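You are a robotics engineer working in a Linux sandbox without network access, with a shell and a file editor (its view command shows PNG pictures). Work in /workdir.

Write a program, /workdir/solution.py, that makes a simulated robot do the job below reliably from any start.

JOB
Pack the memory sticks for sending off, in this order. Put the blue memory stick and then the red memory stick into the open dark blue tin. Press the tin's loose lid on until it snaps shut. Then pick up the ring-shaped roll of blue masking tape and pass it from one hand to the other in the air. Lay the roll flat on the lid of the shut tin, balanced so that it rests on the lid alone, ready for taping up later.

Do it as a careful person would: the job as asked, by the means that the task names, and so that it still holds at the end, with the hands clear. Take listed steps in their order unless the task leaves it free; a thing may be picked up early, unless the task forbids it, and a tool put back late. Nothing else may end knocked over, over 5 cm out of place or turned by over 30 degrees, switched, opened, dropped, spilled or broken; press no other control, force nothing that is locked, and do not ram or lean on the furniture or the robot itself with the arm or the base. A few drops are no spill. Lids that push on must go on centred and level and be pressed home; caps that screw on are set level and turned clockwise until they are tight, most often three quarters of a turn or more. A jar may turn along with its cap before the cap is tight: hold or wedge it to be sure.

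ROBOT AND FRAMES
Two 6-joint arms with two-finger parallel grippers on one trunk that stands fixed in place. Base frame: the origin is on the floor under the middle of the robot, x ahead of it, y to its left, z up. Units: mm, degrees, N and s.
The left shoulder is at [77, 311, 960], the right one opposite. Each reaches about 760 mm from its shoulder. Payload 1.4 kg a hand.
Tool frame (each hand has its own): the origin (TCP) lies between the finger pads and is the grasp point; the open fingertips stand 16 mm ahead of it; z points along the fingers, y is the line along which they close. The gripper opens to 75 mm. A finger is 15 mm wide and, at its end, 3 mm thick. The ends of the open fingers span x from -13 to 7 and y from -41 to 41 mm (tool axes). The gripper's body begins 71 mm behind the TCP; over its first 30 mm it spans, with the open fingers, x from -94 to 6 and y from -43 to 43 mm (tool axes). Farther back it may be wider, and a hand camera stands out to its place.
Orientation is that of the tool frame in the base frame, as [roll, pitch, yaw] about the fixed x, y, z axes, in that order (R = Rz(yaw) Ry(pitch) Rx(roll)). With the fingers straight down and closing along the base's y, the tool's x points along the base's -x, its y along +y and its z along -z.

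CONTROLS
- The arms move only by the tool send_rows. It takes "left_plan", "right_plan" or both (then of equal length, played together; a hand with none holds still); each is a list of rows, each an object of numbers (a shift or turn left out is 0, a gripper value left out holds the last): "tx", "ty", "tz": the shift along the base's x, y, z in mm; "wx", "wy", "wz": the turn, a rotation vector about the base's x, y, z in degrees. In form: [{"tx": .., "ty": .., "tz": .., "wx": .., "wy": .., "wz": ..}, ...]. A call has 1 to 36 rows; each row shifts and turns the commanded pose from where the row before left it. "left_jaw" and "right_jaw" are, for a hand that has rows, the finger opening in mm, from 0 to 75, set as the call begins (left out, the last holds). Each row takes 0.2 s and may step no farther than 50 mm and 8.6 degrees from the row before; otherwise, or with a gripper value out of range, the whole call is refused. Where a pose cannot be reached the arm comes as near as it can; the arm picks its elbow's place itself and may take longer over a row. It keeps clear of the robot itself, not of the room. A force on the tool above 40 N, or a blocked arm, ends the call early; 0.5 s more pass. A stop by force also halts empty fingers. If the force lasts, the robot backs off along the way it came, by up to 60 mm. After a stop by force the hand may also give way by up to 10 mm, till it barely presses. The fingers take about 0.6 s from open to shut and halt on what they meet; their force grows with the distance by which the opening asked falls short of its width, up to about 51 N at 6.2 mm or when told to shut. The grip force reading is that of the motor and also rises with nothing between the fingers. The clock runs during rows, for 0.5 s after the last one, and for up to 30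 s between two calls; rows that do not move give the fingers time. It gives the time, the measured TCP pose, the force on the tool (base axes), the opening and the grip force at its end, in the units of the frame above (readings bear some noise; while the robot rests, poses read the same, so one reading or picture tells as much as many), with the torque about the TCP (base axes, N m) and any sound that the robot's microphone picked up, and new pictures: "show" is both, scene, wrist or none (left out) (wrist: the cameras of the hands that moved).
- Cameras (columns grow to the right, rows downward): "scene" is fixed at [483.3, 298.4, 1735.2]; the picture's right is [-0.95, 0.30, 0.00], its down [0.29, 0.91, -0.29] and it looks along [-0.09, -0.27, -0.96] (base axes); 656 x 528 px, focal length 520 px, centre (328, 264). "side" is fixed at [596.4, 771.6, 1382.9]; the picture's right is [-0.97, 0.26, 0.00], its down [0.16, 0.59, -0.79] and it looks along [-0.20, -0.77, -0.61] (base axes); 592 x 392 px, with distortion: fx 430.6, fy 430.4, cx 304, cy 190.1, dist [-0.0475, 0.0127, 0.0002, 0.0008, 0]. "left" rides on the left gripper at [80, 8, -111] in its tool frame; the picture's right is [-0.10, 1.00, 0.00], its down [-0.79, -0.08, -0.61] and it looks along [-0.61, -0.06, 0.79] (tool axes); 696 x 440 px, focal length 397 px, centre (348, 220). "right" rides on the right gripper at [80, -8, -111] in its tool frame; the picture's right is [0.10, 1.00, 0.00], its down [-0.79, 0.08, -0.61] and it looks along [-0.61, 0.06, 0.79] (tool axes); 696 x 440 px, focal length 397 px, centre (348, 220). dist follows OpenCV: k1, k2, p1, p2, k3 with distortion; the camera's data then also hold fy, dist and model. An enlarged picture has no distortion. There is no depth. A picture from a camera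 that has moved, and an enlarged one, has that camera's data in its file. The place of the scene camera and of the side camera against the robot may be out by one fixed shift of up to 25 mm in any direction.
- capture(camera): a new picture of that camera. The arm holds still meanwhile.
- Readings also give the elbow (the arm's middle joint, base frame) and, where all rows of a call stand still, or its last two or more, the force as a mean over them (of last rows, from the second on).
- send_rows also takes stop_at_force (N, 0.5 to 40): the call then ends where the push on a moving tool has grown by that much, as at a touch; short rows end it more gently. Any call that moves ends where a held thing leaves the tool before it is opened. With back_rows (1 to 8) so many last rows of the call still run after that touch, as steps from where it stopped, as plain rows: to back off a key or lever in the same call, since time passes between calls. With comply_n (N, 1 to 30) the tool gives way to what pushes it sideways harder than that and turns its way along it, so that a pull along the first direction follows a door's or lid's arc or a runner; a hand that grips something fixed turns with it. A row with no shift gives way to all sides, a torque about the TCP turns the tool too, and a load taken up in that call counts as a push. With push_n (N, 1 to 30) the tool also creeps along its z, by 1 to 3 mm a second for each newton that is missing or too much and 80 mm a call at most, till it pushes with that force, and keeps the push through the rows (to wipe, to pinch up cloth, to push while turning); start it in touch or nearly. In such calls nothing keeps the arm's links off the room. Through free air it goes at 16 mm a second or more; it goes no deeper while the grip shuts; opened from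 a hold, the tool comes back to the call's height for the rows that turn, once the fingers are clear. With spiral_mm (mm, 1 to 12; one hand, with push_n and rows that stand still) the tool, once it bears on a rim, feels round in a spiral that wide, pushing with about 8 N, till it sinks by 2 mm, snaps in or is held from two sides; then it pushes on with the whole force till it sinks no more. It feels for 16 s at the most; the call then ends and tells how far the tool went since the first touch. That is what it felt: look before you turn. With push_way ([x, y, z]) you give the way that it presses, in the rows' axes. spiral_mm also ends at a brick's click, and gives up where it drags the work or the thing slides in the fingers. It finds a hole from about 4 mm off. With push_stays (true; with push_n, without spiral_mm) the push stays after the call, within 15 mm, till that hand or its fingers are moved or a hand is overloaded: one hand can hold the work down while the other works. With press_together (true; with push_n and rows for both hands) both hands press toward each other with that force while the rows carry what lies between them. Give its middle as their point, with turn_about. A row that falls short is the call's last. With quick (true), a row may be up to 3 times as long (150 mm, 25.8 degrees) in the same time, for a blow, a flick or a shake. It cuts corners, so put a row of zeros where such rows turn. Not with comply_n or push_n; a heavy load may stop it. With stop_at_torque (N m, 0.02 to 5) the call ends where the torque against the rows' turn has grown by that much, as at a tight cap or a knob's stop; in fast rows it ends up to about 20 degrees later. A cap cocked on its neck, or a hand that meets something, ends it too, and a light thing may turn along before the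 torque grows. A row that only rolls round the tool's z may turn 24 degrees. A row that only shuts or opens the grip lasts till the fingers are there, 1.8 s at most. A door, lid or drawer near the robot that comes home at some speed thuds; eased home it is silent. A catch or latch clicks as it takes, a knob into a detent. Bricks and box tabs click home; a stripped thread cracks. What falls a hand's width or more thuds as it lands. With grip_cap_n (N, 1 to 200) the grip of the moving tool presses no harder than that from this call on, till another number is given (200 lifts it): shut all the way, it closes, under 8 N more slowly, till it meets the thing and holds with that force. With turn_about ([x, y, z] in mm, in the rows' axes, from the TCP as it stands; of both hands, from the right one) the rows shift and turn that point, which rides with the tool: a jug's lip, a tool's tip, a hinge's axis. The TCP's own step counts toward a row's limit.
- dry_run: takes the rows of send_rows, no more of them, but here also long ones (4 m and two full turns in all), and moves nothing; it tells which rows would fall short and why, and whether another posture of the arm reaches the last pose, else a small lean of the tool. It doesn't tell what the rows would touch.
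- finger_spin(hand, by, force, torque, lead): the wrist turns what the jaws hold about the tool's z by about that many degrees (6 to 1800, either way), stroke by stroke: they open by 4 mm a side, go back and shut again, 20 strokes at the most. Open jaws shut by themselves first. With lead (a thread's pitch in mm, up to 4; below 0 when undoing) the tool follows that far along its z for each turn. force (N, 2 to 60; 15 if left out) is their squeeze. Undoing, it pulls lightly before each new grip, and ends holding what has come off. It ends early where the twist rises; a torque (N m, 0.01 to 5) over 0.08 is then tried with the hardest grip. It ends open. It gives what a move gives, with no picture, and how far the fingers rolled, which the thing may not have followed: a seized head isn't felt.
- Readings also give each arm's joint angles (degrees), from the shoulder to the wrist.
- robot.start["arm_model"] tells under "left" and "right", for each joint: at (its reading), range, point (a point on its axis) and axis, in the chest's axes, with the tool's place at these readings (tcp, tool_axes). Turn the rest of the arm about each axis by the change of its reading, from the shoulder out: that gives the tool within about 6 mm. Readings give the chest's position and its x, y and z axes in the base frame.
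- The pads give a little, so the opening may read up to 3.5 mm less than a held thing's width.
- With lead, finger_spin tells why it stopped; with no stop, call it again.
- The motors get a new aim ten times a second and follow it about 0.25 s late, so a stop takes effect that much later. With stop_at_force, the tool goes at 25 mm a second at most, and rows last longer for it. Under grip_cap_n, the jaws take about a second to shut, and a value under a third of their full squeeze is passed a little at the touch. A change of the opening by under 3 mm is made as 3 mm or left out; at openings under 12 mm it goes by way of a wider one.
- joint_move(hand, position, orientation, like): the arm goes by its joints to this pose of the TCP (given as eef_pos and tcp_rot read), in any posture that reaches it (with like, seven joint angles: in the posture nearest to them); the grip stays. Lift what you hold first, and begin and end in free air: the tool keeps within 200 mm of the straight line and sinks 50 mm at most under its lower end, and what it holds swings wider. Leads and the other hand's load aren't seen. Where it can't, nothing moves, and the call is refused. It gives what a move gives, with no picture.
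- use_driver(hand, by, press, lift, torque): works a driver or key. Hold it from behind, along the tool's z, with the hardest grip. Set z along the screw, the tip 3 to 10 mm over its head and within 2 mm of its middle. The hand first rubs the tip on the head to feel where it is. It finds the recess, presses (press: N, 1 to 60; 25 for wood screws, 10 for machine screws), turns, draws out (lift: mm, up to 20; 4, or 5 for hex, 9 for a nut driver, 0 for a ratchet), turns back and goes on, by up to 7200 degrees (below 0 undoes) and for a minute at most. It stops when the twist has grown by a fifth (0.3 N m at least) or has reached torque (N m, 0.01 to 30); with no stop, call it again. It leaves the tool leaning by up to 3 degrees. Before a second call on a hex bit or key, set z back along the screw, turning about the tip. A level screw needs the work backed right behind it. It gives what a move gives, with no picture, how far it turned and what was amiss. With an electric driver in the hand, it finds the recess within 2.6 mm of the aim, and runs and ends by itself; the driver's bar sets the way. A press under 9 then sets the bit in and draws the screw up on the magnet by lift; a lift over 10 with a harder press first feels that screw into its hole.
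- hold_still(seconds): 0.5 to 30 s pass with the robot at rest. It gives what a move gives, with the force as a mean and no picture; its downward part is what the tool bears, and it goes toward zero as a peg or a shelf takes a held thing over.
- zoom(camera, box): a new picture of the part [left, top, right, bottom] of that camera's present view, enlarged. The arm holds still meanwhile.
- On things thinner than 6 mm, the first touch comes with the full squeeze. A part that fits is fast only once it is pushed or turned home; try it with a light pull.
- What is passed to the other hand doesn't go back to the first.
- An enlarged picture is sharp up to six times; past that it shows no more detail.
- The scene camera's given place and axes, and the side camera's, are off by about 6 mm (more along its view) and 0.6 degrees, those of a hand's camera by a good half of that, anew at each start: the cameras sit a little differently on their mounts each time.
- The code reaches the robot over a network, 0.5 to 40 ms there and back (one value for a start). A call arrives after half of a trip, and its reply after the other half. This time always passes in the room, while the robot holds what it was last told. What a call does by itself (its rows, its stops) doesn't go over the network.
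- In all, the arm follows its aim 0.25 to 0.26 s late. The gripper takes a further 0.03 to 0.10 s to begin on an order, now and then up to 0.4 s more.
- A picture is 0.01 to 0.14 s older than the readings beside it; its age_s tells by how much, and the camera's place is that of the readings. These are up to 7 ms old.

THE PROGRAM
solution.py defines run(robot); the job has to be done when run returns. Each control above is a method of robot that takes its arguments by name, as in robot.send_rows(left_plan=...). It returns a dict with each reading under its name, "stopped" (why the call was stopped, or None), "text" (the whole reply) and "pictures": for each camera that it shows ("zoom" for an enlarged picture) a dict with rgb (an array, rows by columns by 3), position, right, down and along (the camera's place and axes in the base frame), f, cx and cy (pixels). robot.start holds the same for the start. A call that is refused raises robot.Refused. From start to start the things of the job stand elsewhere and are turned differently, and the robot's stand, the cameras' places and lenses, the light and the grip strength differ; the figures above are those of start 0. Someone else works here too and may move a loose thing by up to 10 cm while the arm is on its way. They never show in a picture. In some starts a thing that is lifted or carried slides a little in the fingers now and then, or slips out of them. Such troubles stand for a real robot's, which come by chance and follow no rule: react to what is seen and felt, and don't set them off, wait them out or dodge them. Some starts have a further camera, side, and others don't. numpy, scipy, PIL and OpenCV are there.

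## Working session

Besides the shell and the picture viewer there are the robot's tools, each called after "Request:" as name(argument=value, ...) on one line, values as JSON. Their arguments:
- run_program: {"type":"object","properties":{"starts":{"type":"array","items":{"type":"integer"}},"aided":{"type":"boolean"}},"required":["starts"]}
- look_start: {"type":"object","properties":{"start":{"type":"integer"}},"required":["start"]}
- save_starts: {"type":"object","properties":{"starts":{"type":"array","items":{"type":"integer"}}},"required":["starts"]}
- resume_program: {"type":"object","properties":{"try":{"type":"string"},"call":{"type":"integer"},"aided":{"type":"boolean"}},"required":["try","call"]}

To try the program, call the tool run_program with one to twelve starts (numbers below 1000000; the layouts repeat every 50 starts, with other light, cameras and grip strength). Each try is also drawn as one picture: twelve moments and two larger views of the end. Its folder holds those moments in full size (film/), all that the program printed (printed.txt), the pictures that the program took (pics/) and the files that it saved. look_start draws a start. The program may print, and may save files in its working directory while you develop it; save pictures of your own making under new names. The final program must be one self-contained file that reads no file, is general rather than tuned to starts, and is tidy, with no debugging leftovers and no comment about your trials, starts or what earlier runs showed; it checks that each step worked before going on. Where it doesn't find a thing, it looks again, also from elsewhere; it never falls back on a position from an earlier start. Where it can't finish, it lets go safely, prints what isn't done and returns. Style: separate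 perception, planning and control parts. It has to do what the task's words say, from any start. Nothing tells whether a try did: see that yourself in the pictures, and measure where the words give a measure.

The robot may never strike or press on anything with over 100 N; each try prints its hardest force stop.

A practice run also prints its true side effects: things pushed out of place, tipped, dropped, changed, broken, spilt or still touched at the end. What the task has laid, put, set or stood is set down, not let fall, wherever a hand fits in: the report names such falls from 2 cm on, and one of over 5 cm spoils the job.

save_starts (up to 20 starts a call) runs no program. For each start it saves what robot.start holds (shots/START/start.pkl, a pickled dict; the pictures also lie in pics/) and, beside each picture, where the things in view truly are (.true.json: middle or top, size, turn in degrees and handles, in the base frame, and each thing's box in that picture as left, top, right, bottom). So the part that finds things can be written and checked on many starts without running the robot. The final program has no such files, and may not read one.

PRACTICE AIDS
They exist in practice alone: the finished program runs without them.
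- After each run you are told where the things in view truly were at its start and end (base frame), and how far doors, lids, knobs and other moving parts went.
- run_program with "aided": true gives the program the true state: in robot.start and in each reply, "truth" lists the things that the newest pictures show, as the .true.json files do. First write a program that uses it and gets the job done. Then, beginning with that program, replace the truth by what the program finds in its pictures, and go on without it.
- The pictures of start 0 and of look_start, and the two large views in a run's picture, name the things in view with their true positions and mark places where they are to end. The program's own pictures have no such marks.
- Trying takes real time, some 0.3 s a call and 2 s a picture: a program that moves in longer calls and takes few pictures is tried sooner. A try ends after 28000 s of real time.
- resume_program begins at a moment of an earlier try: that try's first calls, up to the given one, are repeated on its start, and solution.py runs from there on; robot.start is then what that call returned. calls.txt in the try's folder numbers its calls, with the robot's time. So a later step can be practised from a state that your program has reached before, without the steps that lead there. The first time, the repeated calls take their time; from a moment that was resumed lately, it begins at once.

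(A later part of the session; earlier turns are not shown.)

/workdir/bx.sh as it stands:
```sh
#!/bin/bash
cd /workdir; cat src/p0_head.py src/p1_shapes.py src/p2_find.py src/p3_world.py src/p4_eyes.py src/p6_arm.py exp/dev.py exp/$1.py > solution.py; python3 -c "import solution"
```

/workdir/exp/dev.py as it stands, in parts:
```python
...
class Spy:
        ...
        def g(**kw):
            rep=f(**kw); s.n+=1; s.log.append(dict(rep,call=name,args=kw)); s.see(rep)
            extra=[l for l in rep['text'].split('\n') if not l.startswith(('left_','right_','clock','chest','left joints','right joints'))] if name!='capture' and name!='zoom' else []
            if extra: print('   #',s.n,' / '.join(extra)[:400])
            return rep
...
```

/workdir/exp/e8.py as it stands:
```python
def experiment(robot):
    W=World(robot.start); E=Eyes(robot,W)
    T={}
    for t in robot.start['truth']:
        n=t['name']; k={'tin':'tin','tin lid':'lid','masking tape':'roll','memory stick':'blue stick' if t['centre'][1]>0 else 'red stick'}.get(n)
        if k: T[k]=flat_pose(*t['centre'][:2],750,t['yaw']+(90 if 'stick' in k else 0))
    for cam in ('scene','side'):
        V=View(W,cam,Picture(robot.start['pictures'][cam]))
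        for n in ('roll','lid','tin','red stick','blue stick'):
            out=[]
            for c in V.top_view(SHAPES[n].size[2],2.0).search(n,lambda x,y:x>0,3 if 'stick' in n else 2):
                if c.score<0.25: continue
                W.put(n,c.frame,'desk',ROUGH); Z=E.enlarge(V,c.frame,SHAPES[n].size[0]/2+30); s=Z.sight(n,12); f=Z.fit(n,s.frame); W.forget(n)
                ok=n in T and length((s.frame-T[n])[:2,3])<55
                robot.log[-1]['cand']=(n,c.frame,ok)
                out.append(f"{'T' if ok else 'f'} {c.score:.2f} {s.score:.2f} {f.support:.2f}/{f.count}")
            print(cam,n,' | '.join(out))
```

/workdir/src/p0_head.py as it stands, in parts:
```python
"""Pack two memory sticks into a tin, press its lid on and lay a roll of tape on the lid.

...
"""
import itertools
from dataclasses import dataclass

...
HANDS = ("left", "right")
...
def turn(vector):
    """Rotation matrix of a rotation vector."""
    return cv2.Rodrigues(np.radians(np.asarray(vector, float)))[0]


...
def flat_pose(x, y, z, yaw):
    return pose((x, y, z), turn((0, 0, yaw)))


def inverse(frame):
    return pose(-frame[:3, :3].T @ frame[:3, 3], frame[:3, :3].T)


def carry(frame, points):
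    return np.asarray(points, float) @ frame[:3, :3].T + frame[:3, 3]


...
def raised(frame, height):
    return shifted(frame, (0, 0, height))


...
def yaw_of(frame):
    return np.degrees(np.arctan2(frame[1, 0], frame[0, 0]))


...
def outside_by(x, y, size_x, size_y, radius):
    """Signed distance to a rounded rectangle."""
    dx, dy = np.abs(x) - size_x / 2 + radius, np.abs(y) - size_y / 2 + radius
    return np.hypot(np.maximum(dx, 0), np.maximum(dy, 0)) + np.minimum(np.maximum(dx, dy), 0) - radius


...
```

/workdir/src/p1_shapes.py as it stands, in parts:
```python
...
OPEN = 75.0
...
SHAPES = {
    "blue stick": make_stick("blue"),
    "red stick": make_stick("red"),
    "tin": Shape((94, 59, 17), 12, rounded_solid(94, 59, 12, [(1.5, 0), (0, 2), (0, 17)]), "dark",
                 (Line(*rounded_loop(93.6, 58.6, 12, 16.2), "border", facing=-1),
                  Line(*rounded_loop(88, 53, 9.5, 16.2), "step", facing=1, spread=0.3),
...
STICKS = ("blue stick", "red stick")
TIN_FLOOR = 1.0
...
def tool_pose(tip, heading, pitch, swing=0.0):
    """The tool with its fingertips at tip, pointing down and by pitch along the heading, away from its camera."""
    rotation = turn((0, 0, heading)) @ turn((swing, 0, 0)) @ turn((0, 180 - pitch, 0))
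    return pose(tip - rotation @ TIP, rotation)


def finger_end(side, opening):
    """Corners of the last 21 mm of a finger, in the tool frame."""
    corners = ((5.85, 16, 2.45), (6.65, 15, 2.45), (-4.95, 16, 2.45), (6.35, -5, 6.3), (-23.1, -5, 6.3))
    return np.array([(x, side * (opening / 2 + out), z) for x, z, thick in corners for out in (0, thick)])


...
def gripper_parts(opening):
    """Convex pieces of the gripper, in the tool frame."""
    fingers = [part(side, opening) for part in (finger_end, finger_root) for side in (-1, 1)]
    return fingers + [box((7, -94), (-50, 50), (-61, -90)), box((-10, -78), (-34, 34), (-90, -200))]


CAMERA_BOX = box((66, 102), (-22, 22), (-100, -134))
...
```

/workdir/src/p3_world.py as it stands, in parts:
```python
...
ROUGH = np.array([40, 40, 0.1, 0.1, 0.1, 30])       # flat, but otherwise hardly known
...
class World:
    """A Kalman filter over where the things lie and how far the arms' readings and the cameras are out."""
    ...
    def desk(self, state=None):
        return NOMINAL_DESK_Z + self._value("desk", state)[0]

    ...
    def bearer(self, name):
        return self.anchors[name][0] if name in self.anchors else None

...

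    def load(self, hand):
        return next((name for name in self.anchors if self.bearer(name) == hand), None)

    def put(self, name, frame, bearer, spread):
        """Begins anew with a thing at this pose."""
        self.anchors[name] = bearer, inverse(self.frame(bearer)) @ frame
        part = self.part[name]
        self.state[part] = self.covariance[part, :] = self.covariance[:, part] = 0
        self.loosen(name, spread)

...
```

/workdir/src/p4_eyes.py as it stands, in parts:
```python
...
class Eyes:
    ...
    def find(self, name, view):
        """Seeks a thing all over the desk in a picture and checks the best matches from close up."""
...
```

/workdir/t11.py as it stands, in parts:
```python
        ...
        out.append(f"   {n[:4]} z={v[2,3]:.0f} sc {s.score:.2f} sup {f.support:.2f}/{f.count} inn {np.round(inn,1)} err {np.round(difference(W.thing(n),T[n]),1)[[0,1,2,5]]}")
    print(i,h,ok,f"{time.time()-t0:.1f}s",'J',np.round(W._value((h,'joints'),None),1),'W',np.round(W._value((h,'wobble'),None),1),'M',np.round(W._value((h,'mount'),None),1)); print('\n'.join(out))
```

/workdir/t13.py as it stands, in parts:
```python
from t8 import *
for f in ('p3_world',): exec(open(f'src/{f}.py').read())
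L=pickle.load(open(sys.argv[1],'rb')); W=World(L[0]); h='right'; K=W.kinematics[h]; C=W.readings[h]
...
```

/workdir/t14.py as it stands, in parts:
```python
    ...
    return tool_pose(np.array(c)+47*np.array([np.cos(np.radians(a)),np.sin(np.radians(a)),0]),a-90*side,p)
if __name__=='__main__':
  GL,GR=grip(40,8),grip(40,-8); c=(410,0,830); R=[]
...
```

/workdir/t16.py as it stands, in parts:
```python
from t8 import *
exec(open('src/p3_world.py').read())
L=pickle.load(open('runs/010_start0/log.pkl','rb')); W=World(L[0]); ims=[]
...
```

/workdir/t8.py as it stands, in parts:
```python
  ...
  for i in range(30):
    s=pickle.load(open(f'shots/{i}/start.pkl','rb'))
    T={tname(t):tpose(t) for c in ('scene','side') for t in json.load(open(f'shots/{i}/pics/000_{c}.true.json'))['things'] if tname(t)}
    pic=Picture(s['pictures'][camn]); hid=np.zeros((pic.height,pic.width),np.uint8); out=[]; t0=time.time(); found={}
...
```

```bash
cd /workdir
cat > src/p5_plan.py <<'E'


# ======================================================================================
# Planning: grips and goals
# ======================================================================================

CARRY_HEIGHT = 45.0         # of the lowest part of a hand or its load over the desk, on the way


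@dataclass
class Grip:
    tool: np.ndarray        # in the thing's frame
    width: float            # of what lies between the fingers
    opening: float          # before they shut
    force: float
    cost: float


@dataclass
class Transfer:
    """One hand takes a thing and sets it on a bearer; goal is the thing's pose in the bearer's frame."""
    name: str
    hand: str
    grip: Grip
    bearer: str
    goal: np.ndarray
    merit: float


def make_grip(point, heading, pitch, width, opening, force, cost=0.0):
    """A grip in which the fingertips reach down to point."""
    tool = tool_pose(point + turn((0, 0, heading)) @ (5 * np.sin(np.radians(pitch)), 0, 0), heading, pitch)
    tool = raised(tool, point[2] - carry(tool, finger_end(1, width))[:, 2].min())
    return Grip(tool, width, opening, force, cost + abs(pitch - 15) / 10)


def roll_grip(angle, side, pitch):
    """By its wall, with one finger in the bore."""
    return make_grip(turn((0, 0, angle)) @ (47, 0, 7), angle - 90 * side, pitch, 18, 44, 35)


def make_grips():
    product, pitches = itertools.product, (-10, 0, 10, 17, 24, 30, 36)
    stick = [make_grip((0, 0, 0), heading, pitch, 56, 72, 20) for heading, pitch in product((90, -90), pitches)]
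    stick += [make_grip((6, 0, 0), heading, pitch, 18, 40, 20, 5) for heading, pitch in product((0, 180), pitches)]
    lid = [make_grip((x, 0, 0), heading, pitch, 61, opening, 20, abs(x) / 8 + (OPEN - opening) / 2)
           for x, heading, pitch, opening in product((0, -12, 12, -24, 24), (0, 180), pitches, (OPEN, 68))]
    tin = [make_grip((x, 0, 5), heading, pitch, 59, OPEN, 20, abs(x) / 8)
           for x, heading, pitch in product((0, -20, 20), (0, 180), pitches)]
    tin += [make_grip((x, y, 6), heading + 90 * (y == 0), pitch, 2, 24, 20, 8)
            for (x, y), heading, pitch in product(((45.5, 0), (-45.5, 0), (0, 28), (0, -28)), (0, 180), pitches)]
    roll = [roll_grip(*way) for way in product(range(0, 360, 15), (1, -1), (10, 20, 30))]
    return {"blue stick": stick, "red stick": stick, "lid": lid, "tin": tin, "roll": roll}


GRIPS = make_grips()
GOALS = {   # where each thing belongs, in the tin's frame; the sticks lie side by side
    **{name: [flat_pose(0, y, TIN_FLOOR, yaw) for y in (-12, 12) for yaw in (0, 180)] for name in STICKS},
    "lid": [flat_pose(0, 0, 18, yaw) for yaw in (0, 180)],
    "roll": [flat_pose(0, 0, 20, yaw) for yaw in range(0, 360, 15)],
}


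def release_opening(name, grip):
    """Inside the tin there is little room to open the fingers."""
    return min(grip.width + 7, grip.opening) if name in STICKS else grip.opening


@functools.lru_cache(None)
def gripper_points(opening):
    """Points all over the gripper and its camera, in the tool frame."""
    points = [share * part[:, None] + (1 - share) * part for part in (*gripper_parts(opening), CAMERA_BOX)
              for share in (0.12, 0.25, 0.38, 0.5)]
    return np.unique(np.vstack([block.reshape(-1, 3) for block in points]).round(), axis=0)


def clearance(points, layout, but=()):
    """The least distance from points to the things of a layout; below 0 if they reach into one."""
    least = 99.0
    points = points[points[:, 2] < points[:, 2].min() + 70]
    for name, frame in layout.items():
        if name not in but:
            shape = SHAPES[name]
            x, y, z = carry(inverse(frame), points).T
            aside, above = outside_by(x, y, *shape.size[:2], shape.radius), z - shape.size[2]
            if shape.wall:
                aside = np.maximum(aside, -aside - shape.wall)
            least = min(least, np.where(np.minimum(aside, above) > 0, np.hypot(aside, above),
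                                        np.maximum(aside, above)).min())
    return least


# ======================================================================================
# Planning: transfers
# ======================================================================================

class Planner:
    """Chooses hands, grips and places. A layout gives the poses of the things that are not in a hand."""

    TIGHT, EASY, AMPLE = 1.5, 6.0, 10.0         # slack of the joints

    def __init__(self, world):
        self.world = world
        self.is_free = lambda points: np.ones(len(points), bool)

    def layout(self):
        world = self.world
        return {name: world.frame(name) for name in world.anchors if not world.is_carried(name)}

    def ease(self, hand, tool):
        """The slack that an arm has at a pose and on the way down to it."""
        slack = self.world.slack(hand, tool)
        return slack if slack < 0 else min(slack, self.world.slack(hand, raised(tool, 30)))

    def holds(self, name, layout, hands, margin):
        """The ways to take a thing, as (merit, hand, grip), best first."""
        found = []
        for hand, grip in itertools.product(hands, GRIPS[name]):
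            tool = layout[name] @ grip.tool
            ease = self.ease(hand, tool)
            if ease >= margin:
                points = carry(tool, gripper_points(grip.opening))
                room = clearance(points, layout, but=[name])
                if room > 1.5:
                    cluttered = 1 - self.is_free(points[points[:, 2] < self.world.desk() + 30]).mean()
                    found.append((min(ease, 16) / 2 + min(room, 8) - grip.cost - 8 * cluttered, hand, grip))
        return sorted(found, key=lambda hold: -hold[0])

    def best_goal(self, name, hand, grip, layout, goals, margin):
        """The best of some poses in the base frame to let a thing go at, as (merit, index), or None."""
        options = []
        for index, goal in enumerate(goals):
            tool = goal @ grip.tool
            ease = self.ease(hand, tool)
            if ease >= margin:
                room = min(clearance(carry(tool, gripper_points(release_opening(name, grip))), layout, but=[name]),
                           clearance(carry(goal, SHAPES[name].body), layout, but=[name, "tin"]) + 1)
                if room > 1.0:
                    options.append((min(ease, 16) / 2 + min(room, 5), index))
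        return max(options, default=None)

    def transfer(self, name, holds, layout, bearer, goals, margin):
        base = layout["tin"] if bearer == "tin" else self.world.frame(bearer)
        best = None
        for merit, hand, grip in holds:
            if best and merit + 13 <= best.merit:
                break
            option = self.best_goal(name, hand, grip, layout, [base @ goal for goal in goals], margin)
            if option and (best is None or merit + option[0] > best.merit):
                best = Transfer(name, hand, grip, bearer, goals[option[1]], merit + option[0])
        return best

    def onto_tin(self, name, layout, margin, hands=HANDS):
        return self.transfer(name, self.holds(name, layout, hands, self.TIGHT), layout, "tin", GOALS[name], margin)
E
python3 - <<'E'
import re
s=open('src/p0_head.py').read()
s=s.replace("import itertools\n","import functools\nimport itertools\n"); open('src/p0_head.py','w').write(s)
s=open('src/p3_world.py').read()
s=s.replace('''    def load(self, hand):''','''    def is_carried(self, name):
        return name in HANDS or name in self.anchors and self.is_carried(self.bearer(name))

    def load(self, hand):'''); open('src/p3_world.py','w').write(s)
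E
cat > t17.py <<'E'
import pickle,sys,json,time
for f in ('p0_head','p1_shapes','p2_find','p3_world','p4_eyes','p5_plan'): exec(open(f'src/{f}.py').read())
np.set_printoptions(precision=1,suppress=True,linewidth=170)
def tname(t):
    n=t['name']
    if n=='memory stick': return 'blue stick' if t['centre'][1]>0 else 'red stick'
    return {'tin':'tin','tin lid':'lid','masking tape':'roll'}.get(n)
def tpose(t): return flat_pose(*t['centre'][:2],750,t['yaw']+(90 if t['name']=='memory stick' else 0))
def load(i):
    s=pickle.load(open(f'shots/{i}/start.pkl','rb'))
    T={tname(t):tpose(t) for c in ('scene','side') for t in json.load(open(f'shots/{i}/pics/000_{c}.true.json'))['things'] if tname(t)}
    W=World(s)
    for n,F in T.items(): W.put(n,F,'desk',ROUGH)
    return s,W,T
def pitch(g): return round(np.degrees(np.arcsin(-g.tool[2,0])))
if __name__=='__main__':
  for i in range(30):
    s,W,T=load(i); P=Planner(W); L=P.layout(); out=[]; t0=time.time()
    for n in ('blue stick','red stick','lid'):
        t=P.onto_tin(n,L,1.5)
        if t:
            G=L['tin']@t.goal; out.append(f"{t.hand[0]} p{pitch(t.grip):3d} e{P.ease(t.hand,L[n]@t.grip.tool):3.0f}/{P.ease(t.hand,G@t.grip.tool):3.0f} m{t.merit:3.0f}"); L[n]=G
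        else: out.append('-'*20)
    L=P.layout(); h=P.holds('tin',L,HANDS,4); r=P.holds('roll',L,HANDS,4)
    print(f"{i:2d} {T['tin'][0,3]:.0f} {T['tin'][1,3]:4.0f} {yaw_of(T['tin']):4.0f}",' | '.join(out),'tin',(h[0][1][0],h[0][2].width,round(h[0][0])) if h else None,'roll',(r[0][1][0],pitch(r[0][2]),round(r[0][0])) if r else None,f'{time.time()-t0:.1f}')
E
python3 t17.py
```

```text
 0 466   -1   84 l p 17 e 28/ 25 m 29 | r p 30 e 44/ 30 m 27 | r p 17 e 32/ 20 m 29 tin ('l', 59, 16) roll ('l', 10, 16) 0.2
 1 584  -80 -105 -------------------- | r p 36 e 40/ 20 m 27 | r p 36 e 38/ 15 m 27 tin ('r', 59, 14) roll ('l', 10, 16) 0.1
 2 505  -59   42 l p 30 e 38/ 18 m 27 | r p 17 e 35/ 17 m 29 | r p 17 e 32/ 22 m 29 tin ('r', 59, 16) roll ('l', 10, 16) 0.1
 3 503  -34   48 l p 30 e 41/ 23 m 27 | r p 17 e 33/ 15 m 28 | r p 17 e 26/ 16 m 27 tin ('r', 59, 16) roll ('l', 10, 16) 0.1
 4 475  -27   77 l p 17 e 16/ 20 m 29 | r p 30 e 36/ 30 m 27 | r p 17 e 21/ 23 m 29 tin ('r', 59, 16) roll ('l', 20, 16) 0.1
 5 501  -54  157 -------------------- | r p 17 e 33/ 24 m 29 | r p 36 e 46/ 33 m 21 tin ('r', 59, 16) roll ('l', 10, 16) 0.1
 6 427 -104  -58 r p 30 e 19/ 48 m 27 | r p 17 e 35/ 42 m 29 | r p 17 e 34/ 23 m 29 tin ('r', 59, 16) roll ('l', 10, 16) 0.1
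 7 385  -93  -99 l p 17 e 36/ 23 m 29 | r p 30 e 51/ 49 m 27 | r p 17 e 40/ 43 m 29 tin ('l', 59, 16) roll ('l', 10, 16) 0.1
 8 492  -19   95 l p 17 e 36/ 15 m 28 | r p 30 e 51/ 30 m 27 | r p 17 e 40/ 15 m 28 tin ('r', 59, 16) roll ('l', 10, 16) 0.1
 9 391 -154   47 l p 30 e 33/ 21 m 27 | r p 17 e 35/ 46 m 29 | r p 17 e 34/ 47 m 29 tin ('r', 59, 16) roll ('l', 10, 16) 0.1
10 506 -108 -105 r p 36 e 14/ 37 m 26 | r p 17 e 25/ 28 m 29 | r p 17 e 24/ 25 m 29 tin ('r', 59, 16) roll ('l', 20, 16) 0.1
11 489   -4   11 l p 17 e 28/ 18 m 29 | r p 17 e 35/ 15 m 28 | r p 17 e 32/ 18 m 29 tin ('r', 59, 16) roll ('l', 10, 16) 0.1
12 483   41  -75 l p 17 e 40/ 25 m 29 | r p 30 e 50/ 24 m 27 | r p 36 e 49/ 15 m 26 tin ('l', 59, 16) roll ('l', 10, 16) 0.1
13 524 -139    2 r p 30 e 19/ 24 m 27 | r p 17 e 35/ 22 m 29 | r p 17 e 34/ 26 m 29 tin ('r', 59, 16) roll ('l', 10, 16) 0.1
14 478   16   -1 l p 17 e 36/ 21 m 29 | r p 17 e 43/ 17 m 29 | r p 17 e 40/ 15 m 29 tin ('l', 59, 16) roll ('l', 10, 16) 0.1
15 471    3   88 l p 17 e 28/ 24 m 27 | r p 30 e 44/ 29 m 27 | r p 17 e 32/ 18 m 29 tin ('l', 59, 16) roll ('l', 10, 16) 0.1
16 500 -127  -58 r p 30 e 19/ 39 m 27 | r p 17 e 35/ 33 m 29 | r p 17 e 34/ 24 m 29 tin ('r', 59, 16) roll ('l', 10, 16) 0.1
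17 606  -75   70 -------------------- | r p 36 e 40/ 11 m 24 | r p 36 e 38/  9 m 24 tin ('r', 59, 11) roll ('l', 20, 16) 0.1
18 562   57  162 -------------------- | -------------------- | -------------------- tin ('l', 59, 15) roll ('l', 10, 16) 0.1
19 356   19 -167 l p 17 e 36/ 42 m 29 | r p 17 e 43/ 36 m 29 | r p 17 e 40/ 36 m 29 tin ('l', 59, 16) roll ('l', 10, 16) 0.1
20 463  -35   54 l p 17 e 40/ 22 m 29 | r p 30 e 50/ 27 m 27 | r p 17 e 33/ 22 m 26 tin ('r', 59, 16) roll ('l', 10, 16) 0.2
21 452  -34  119 l p 17 e 28/ 16 m 29 | r p 30 e 44/ 39 m 27 | r p 17 e 32/ 21 m 29 tin ('l', 59, 16) roll ('l', 10, 16) 0.2
22 397    2 -141 l p 17 e 28/ 37 m 29 | r p 17 e 35/ 28 m 29 | r p 17 e 32/ 34 m 29 tin ('l', 59, 16) roll ('l', 10, 16) 0.2
23 462   23   -2 l p 17 e 32/ 26 m 29 | r p 17 e 33/ 20 m 29 | r p 17 e 29/ 18 m 29 tin ('l', 59, 16) roll ('l', 10, 16) 0.1
24 493  -33  163 r p 36 e 13/ 33 m 26 | r p 17 e 35/ 23 m 29 | r p 17 e 32/ 19 m 29 tin ('r', 59, 16) roll ('l', 20, 16) 0.1
25 541  -39  116 r p 36 e 13/ 30 m 25 | r p 17 e 35/ 15 m 28 | -------------------- tin ('l', 59, 14) roll ('l', 10, 16) 0.1
26 355 -107  -70 l p 17 e 31/ 19 m 29 | r p 30 e 51/ 42 m 27 | r p 17 e 42/ 40 m 29 tin ('l', 59, 16) roll ('l', 10, 16) 0.2
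27 507   41  119 l p 17 e 32/ 18 m 29 | r p 30 e 43/ 21 m 27 | l p 36 e  4/ 38 m 18 tin ('l', 59, 16) roll ('l', 10, 16) 0.1
28 504  -89   28 r p 30 e 19/ 17 m 27 | r p 17 e 35/ 18 m 29 | r p 17 e 34/ 26 m 29 tin ('r', 59, 16) roll ('l', 10, 16) 0.1
29 398  -65 -176 l p 17 e 40/ 26 m 29 | r p 17 e 41/ 40 m 29 | r p 10 e 32/ 35 m 28 tin ('l', 59, 16) roll ('l', 10, 16) 0.2
```

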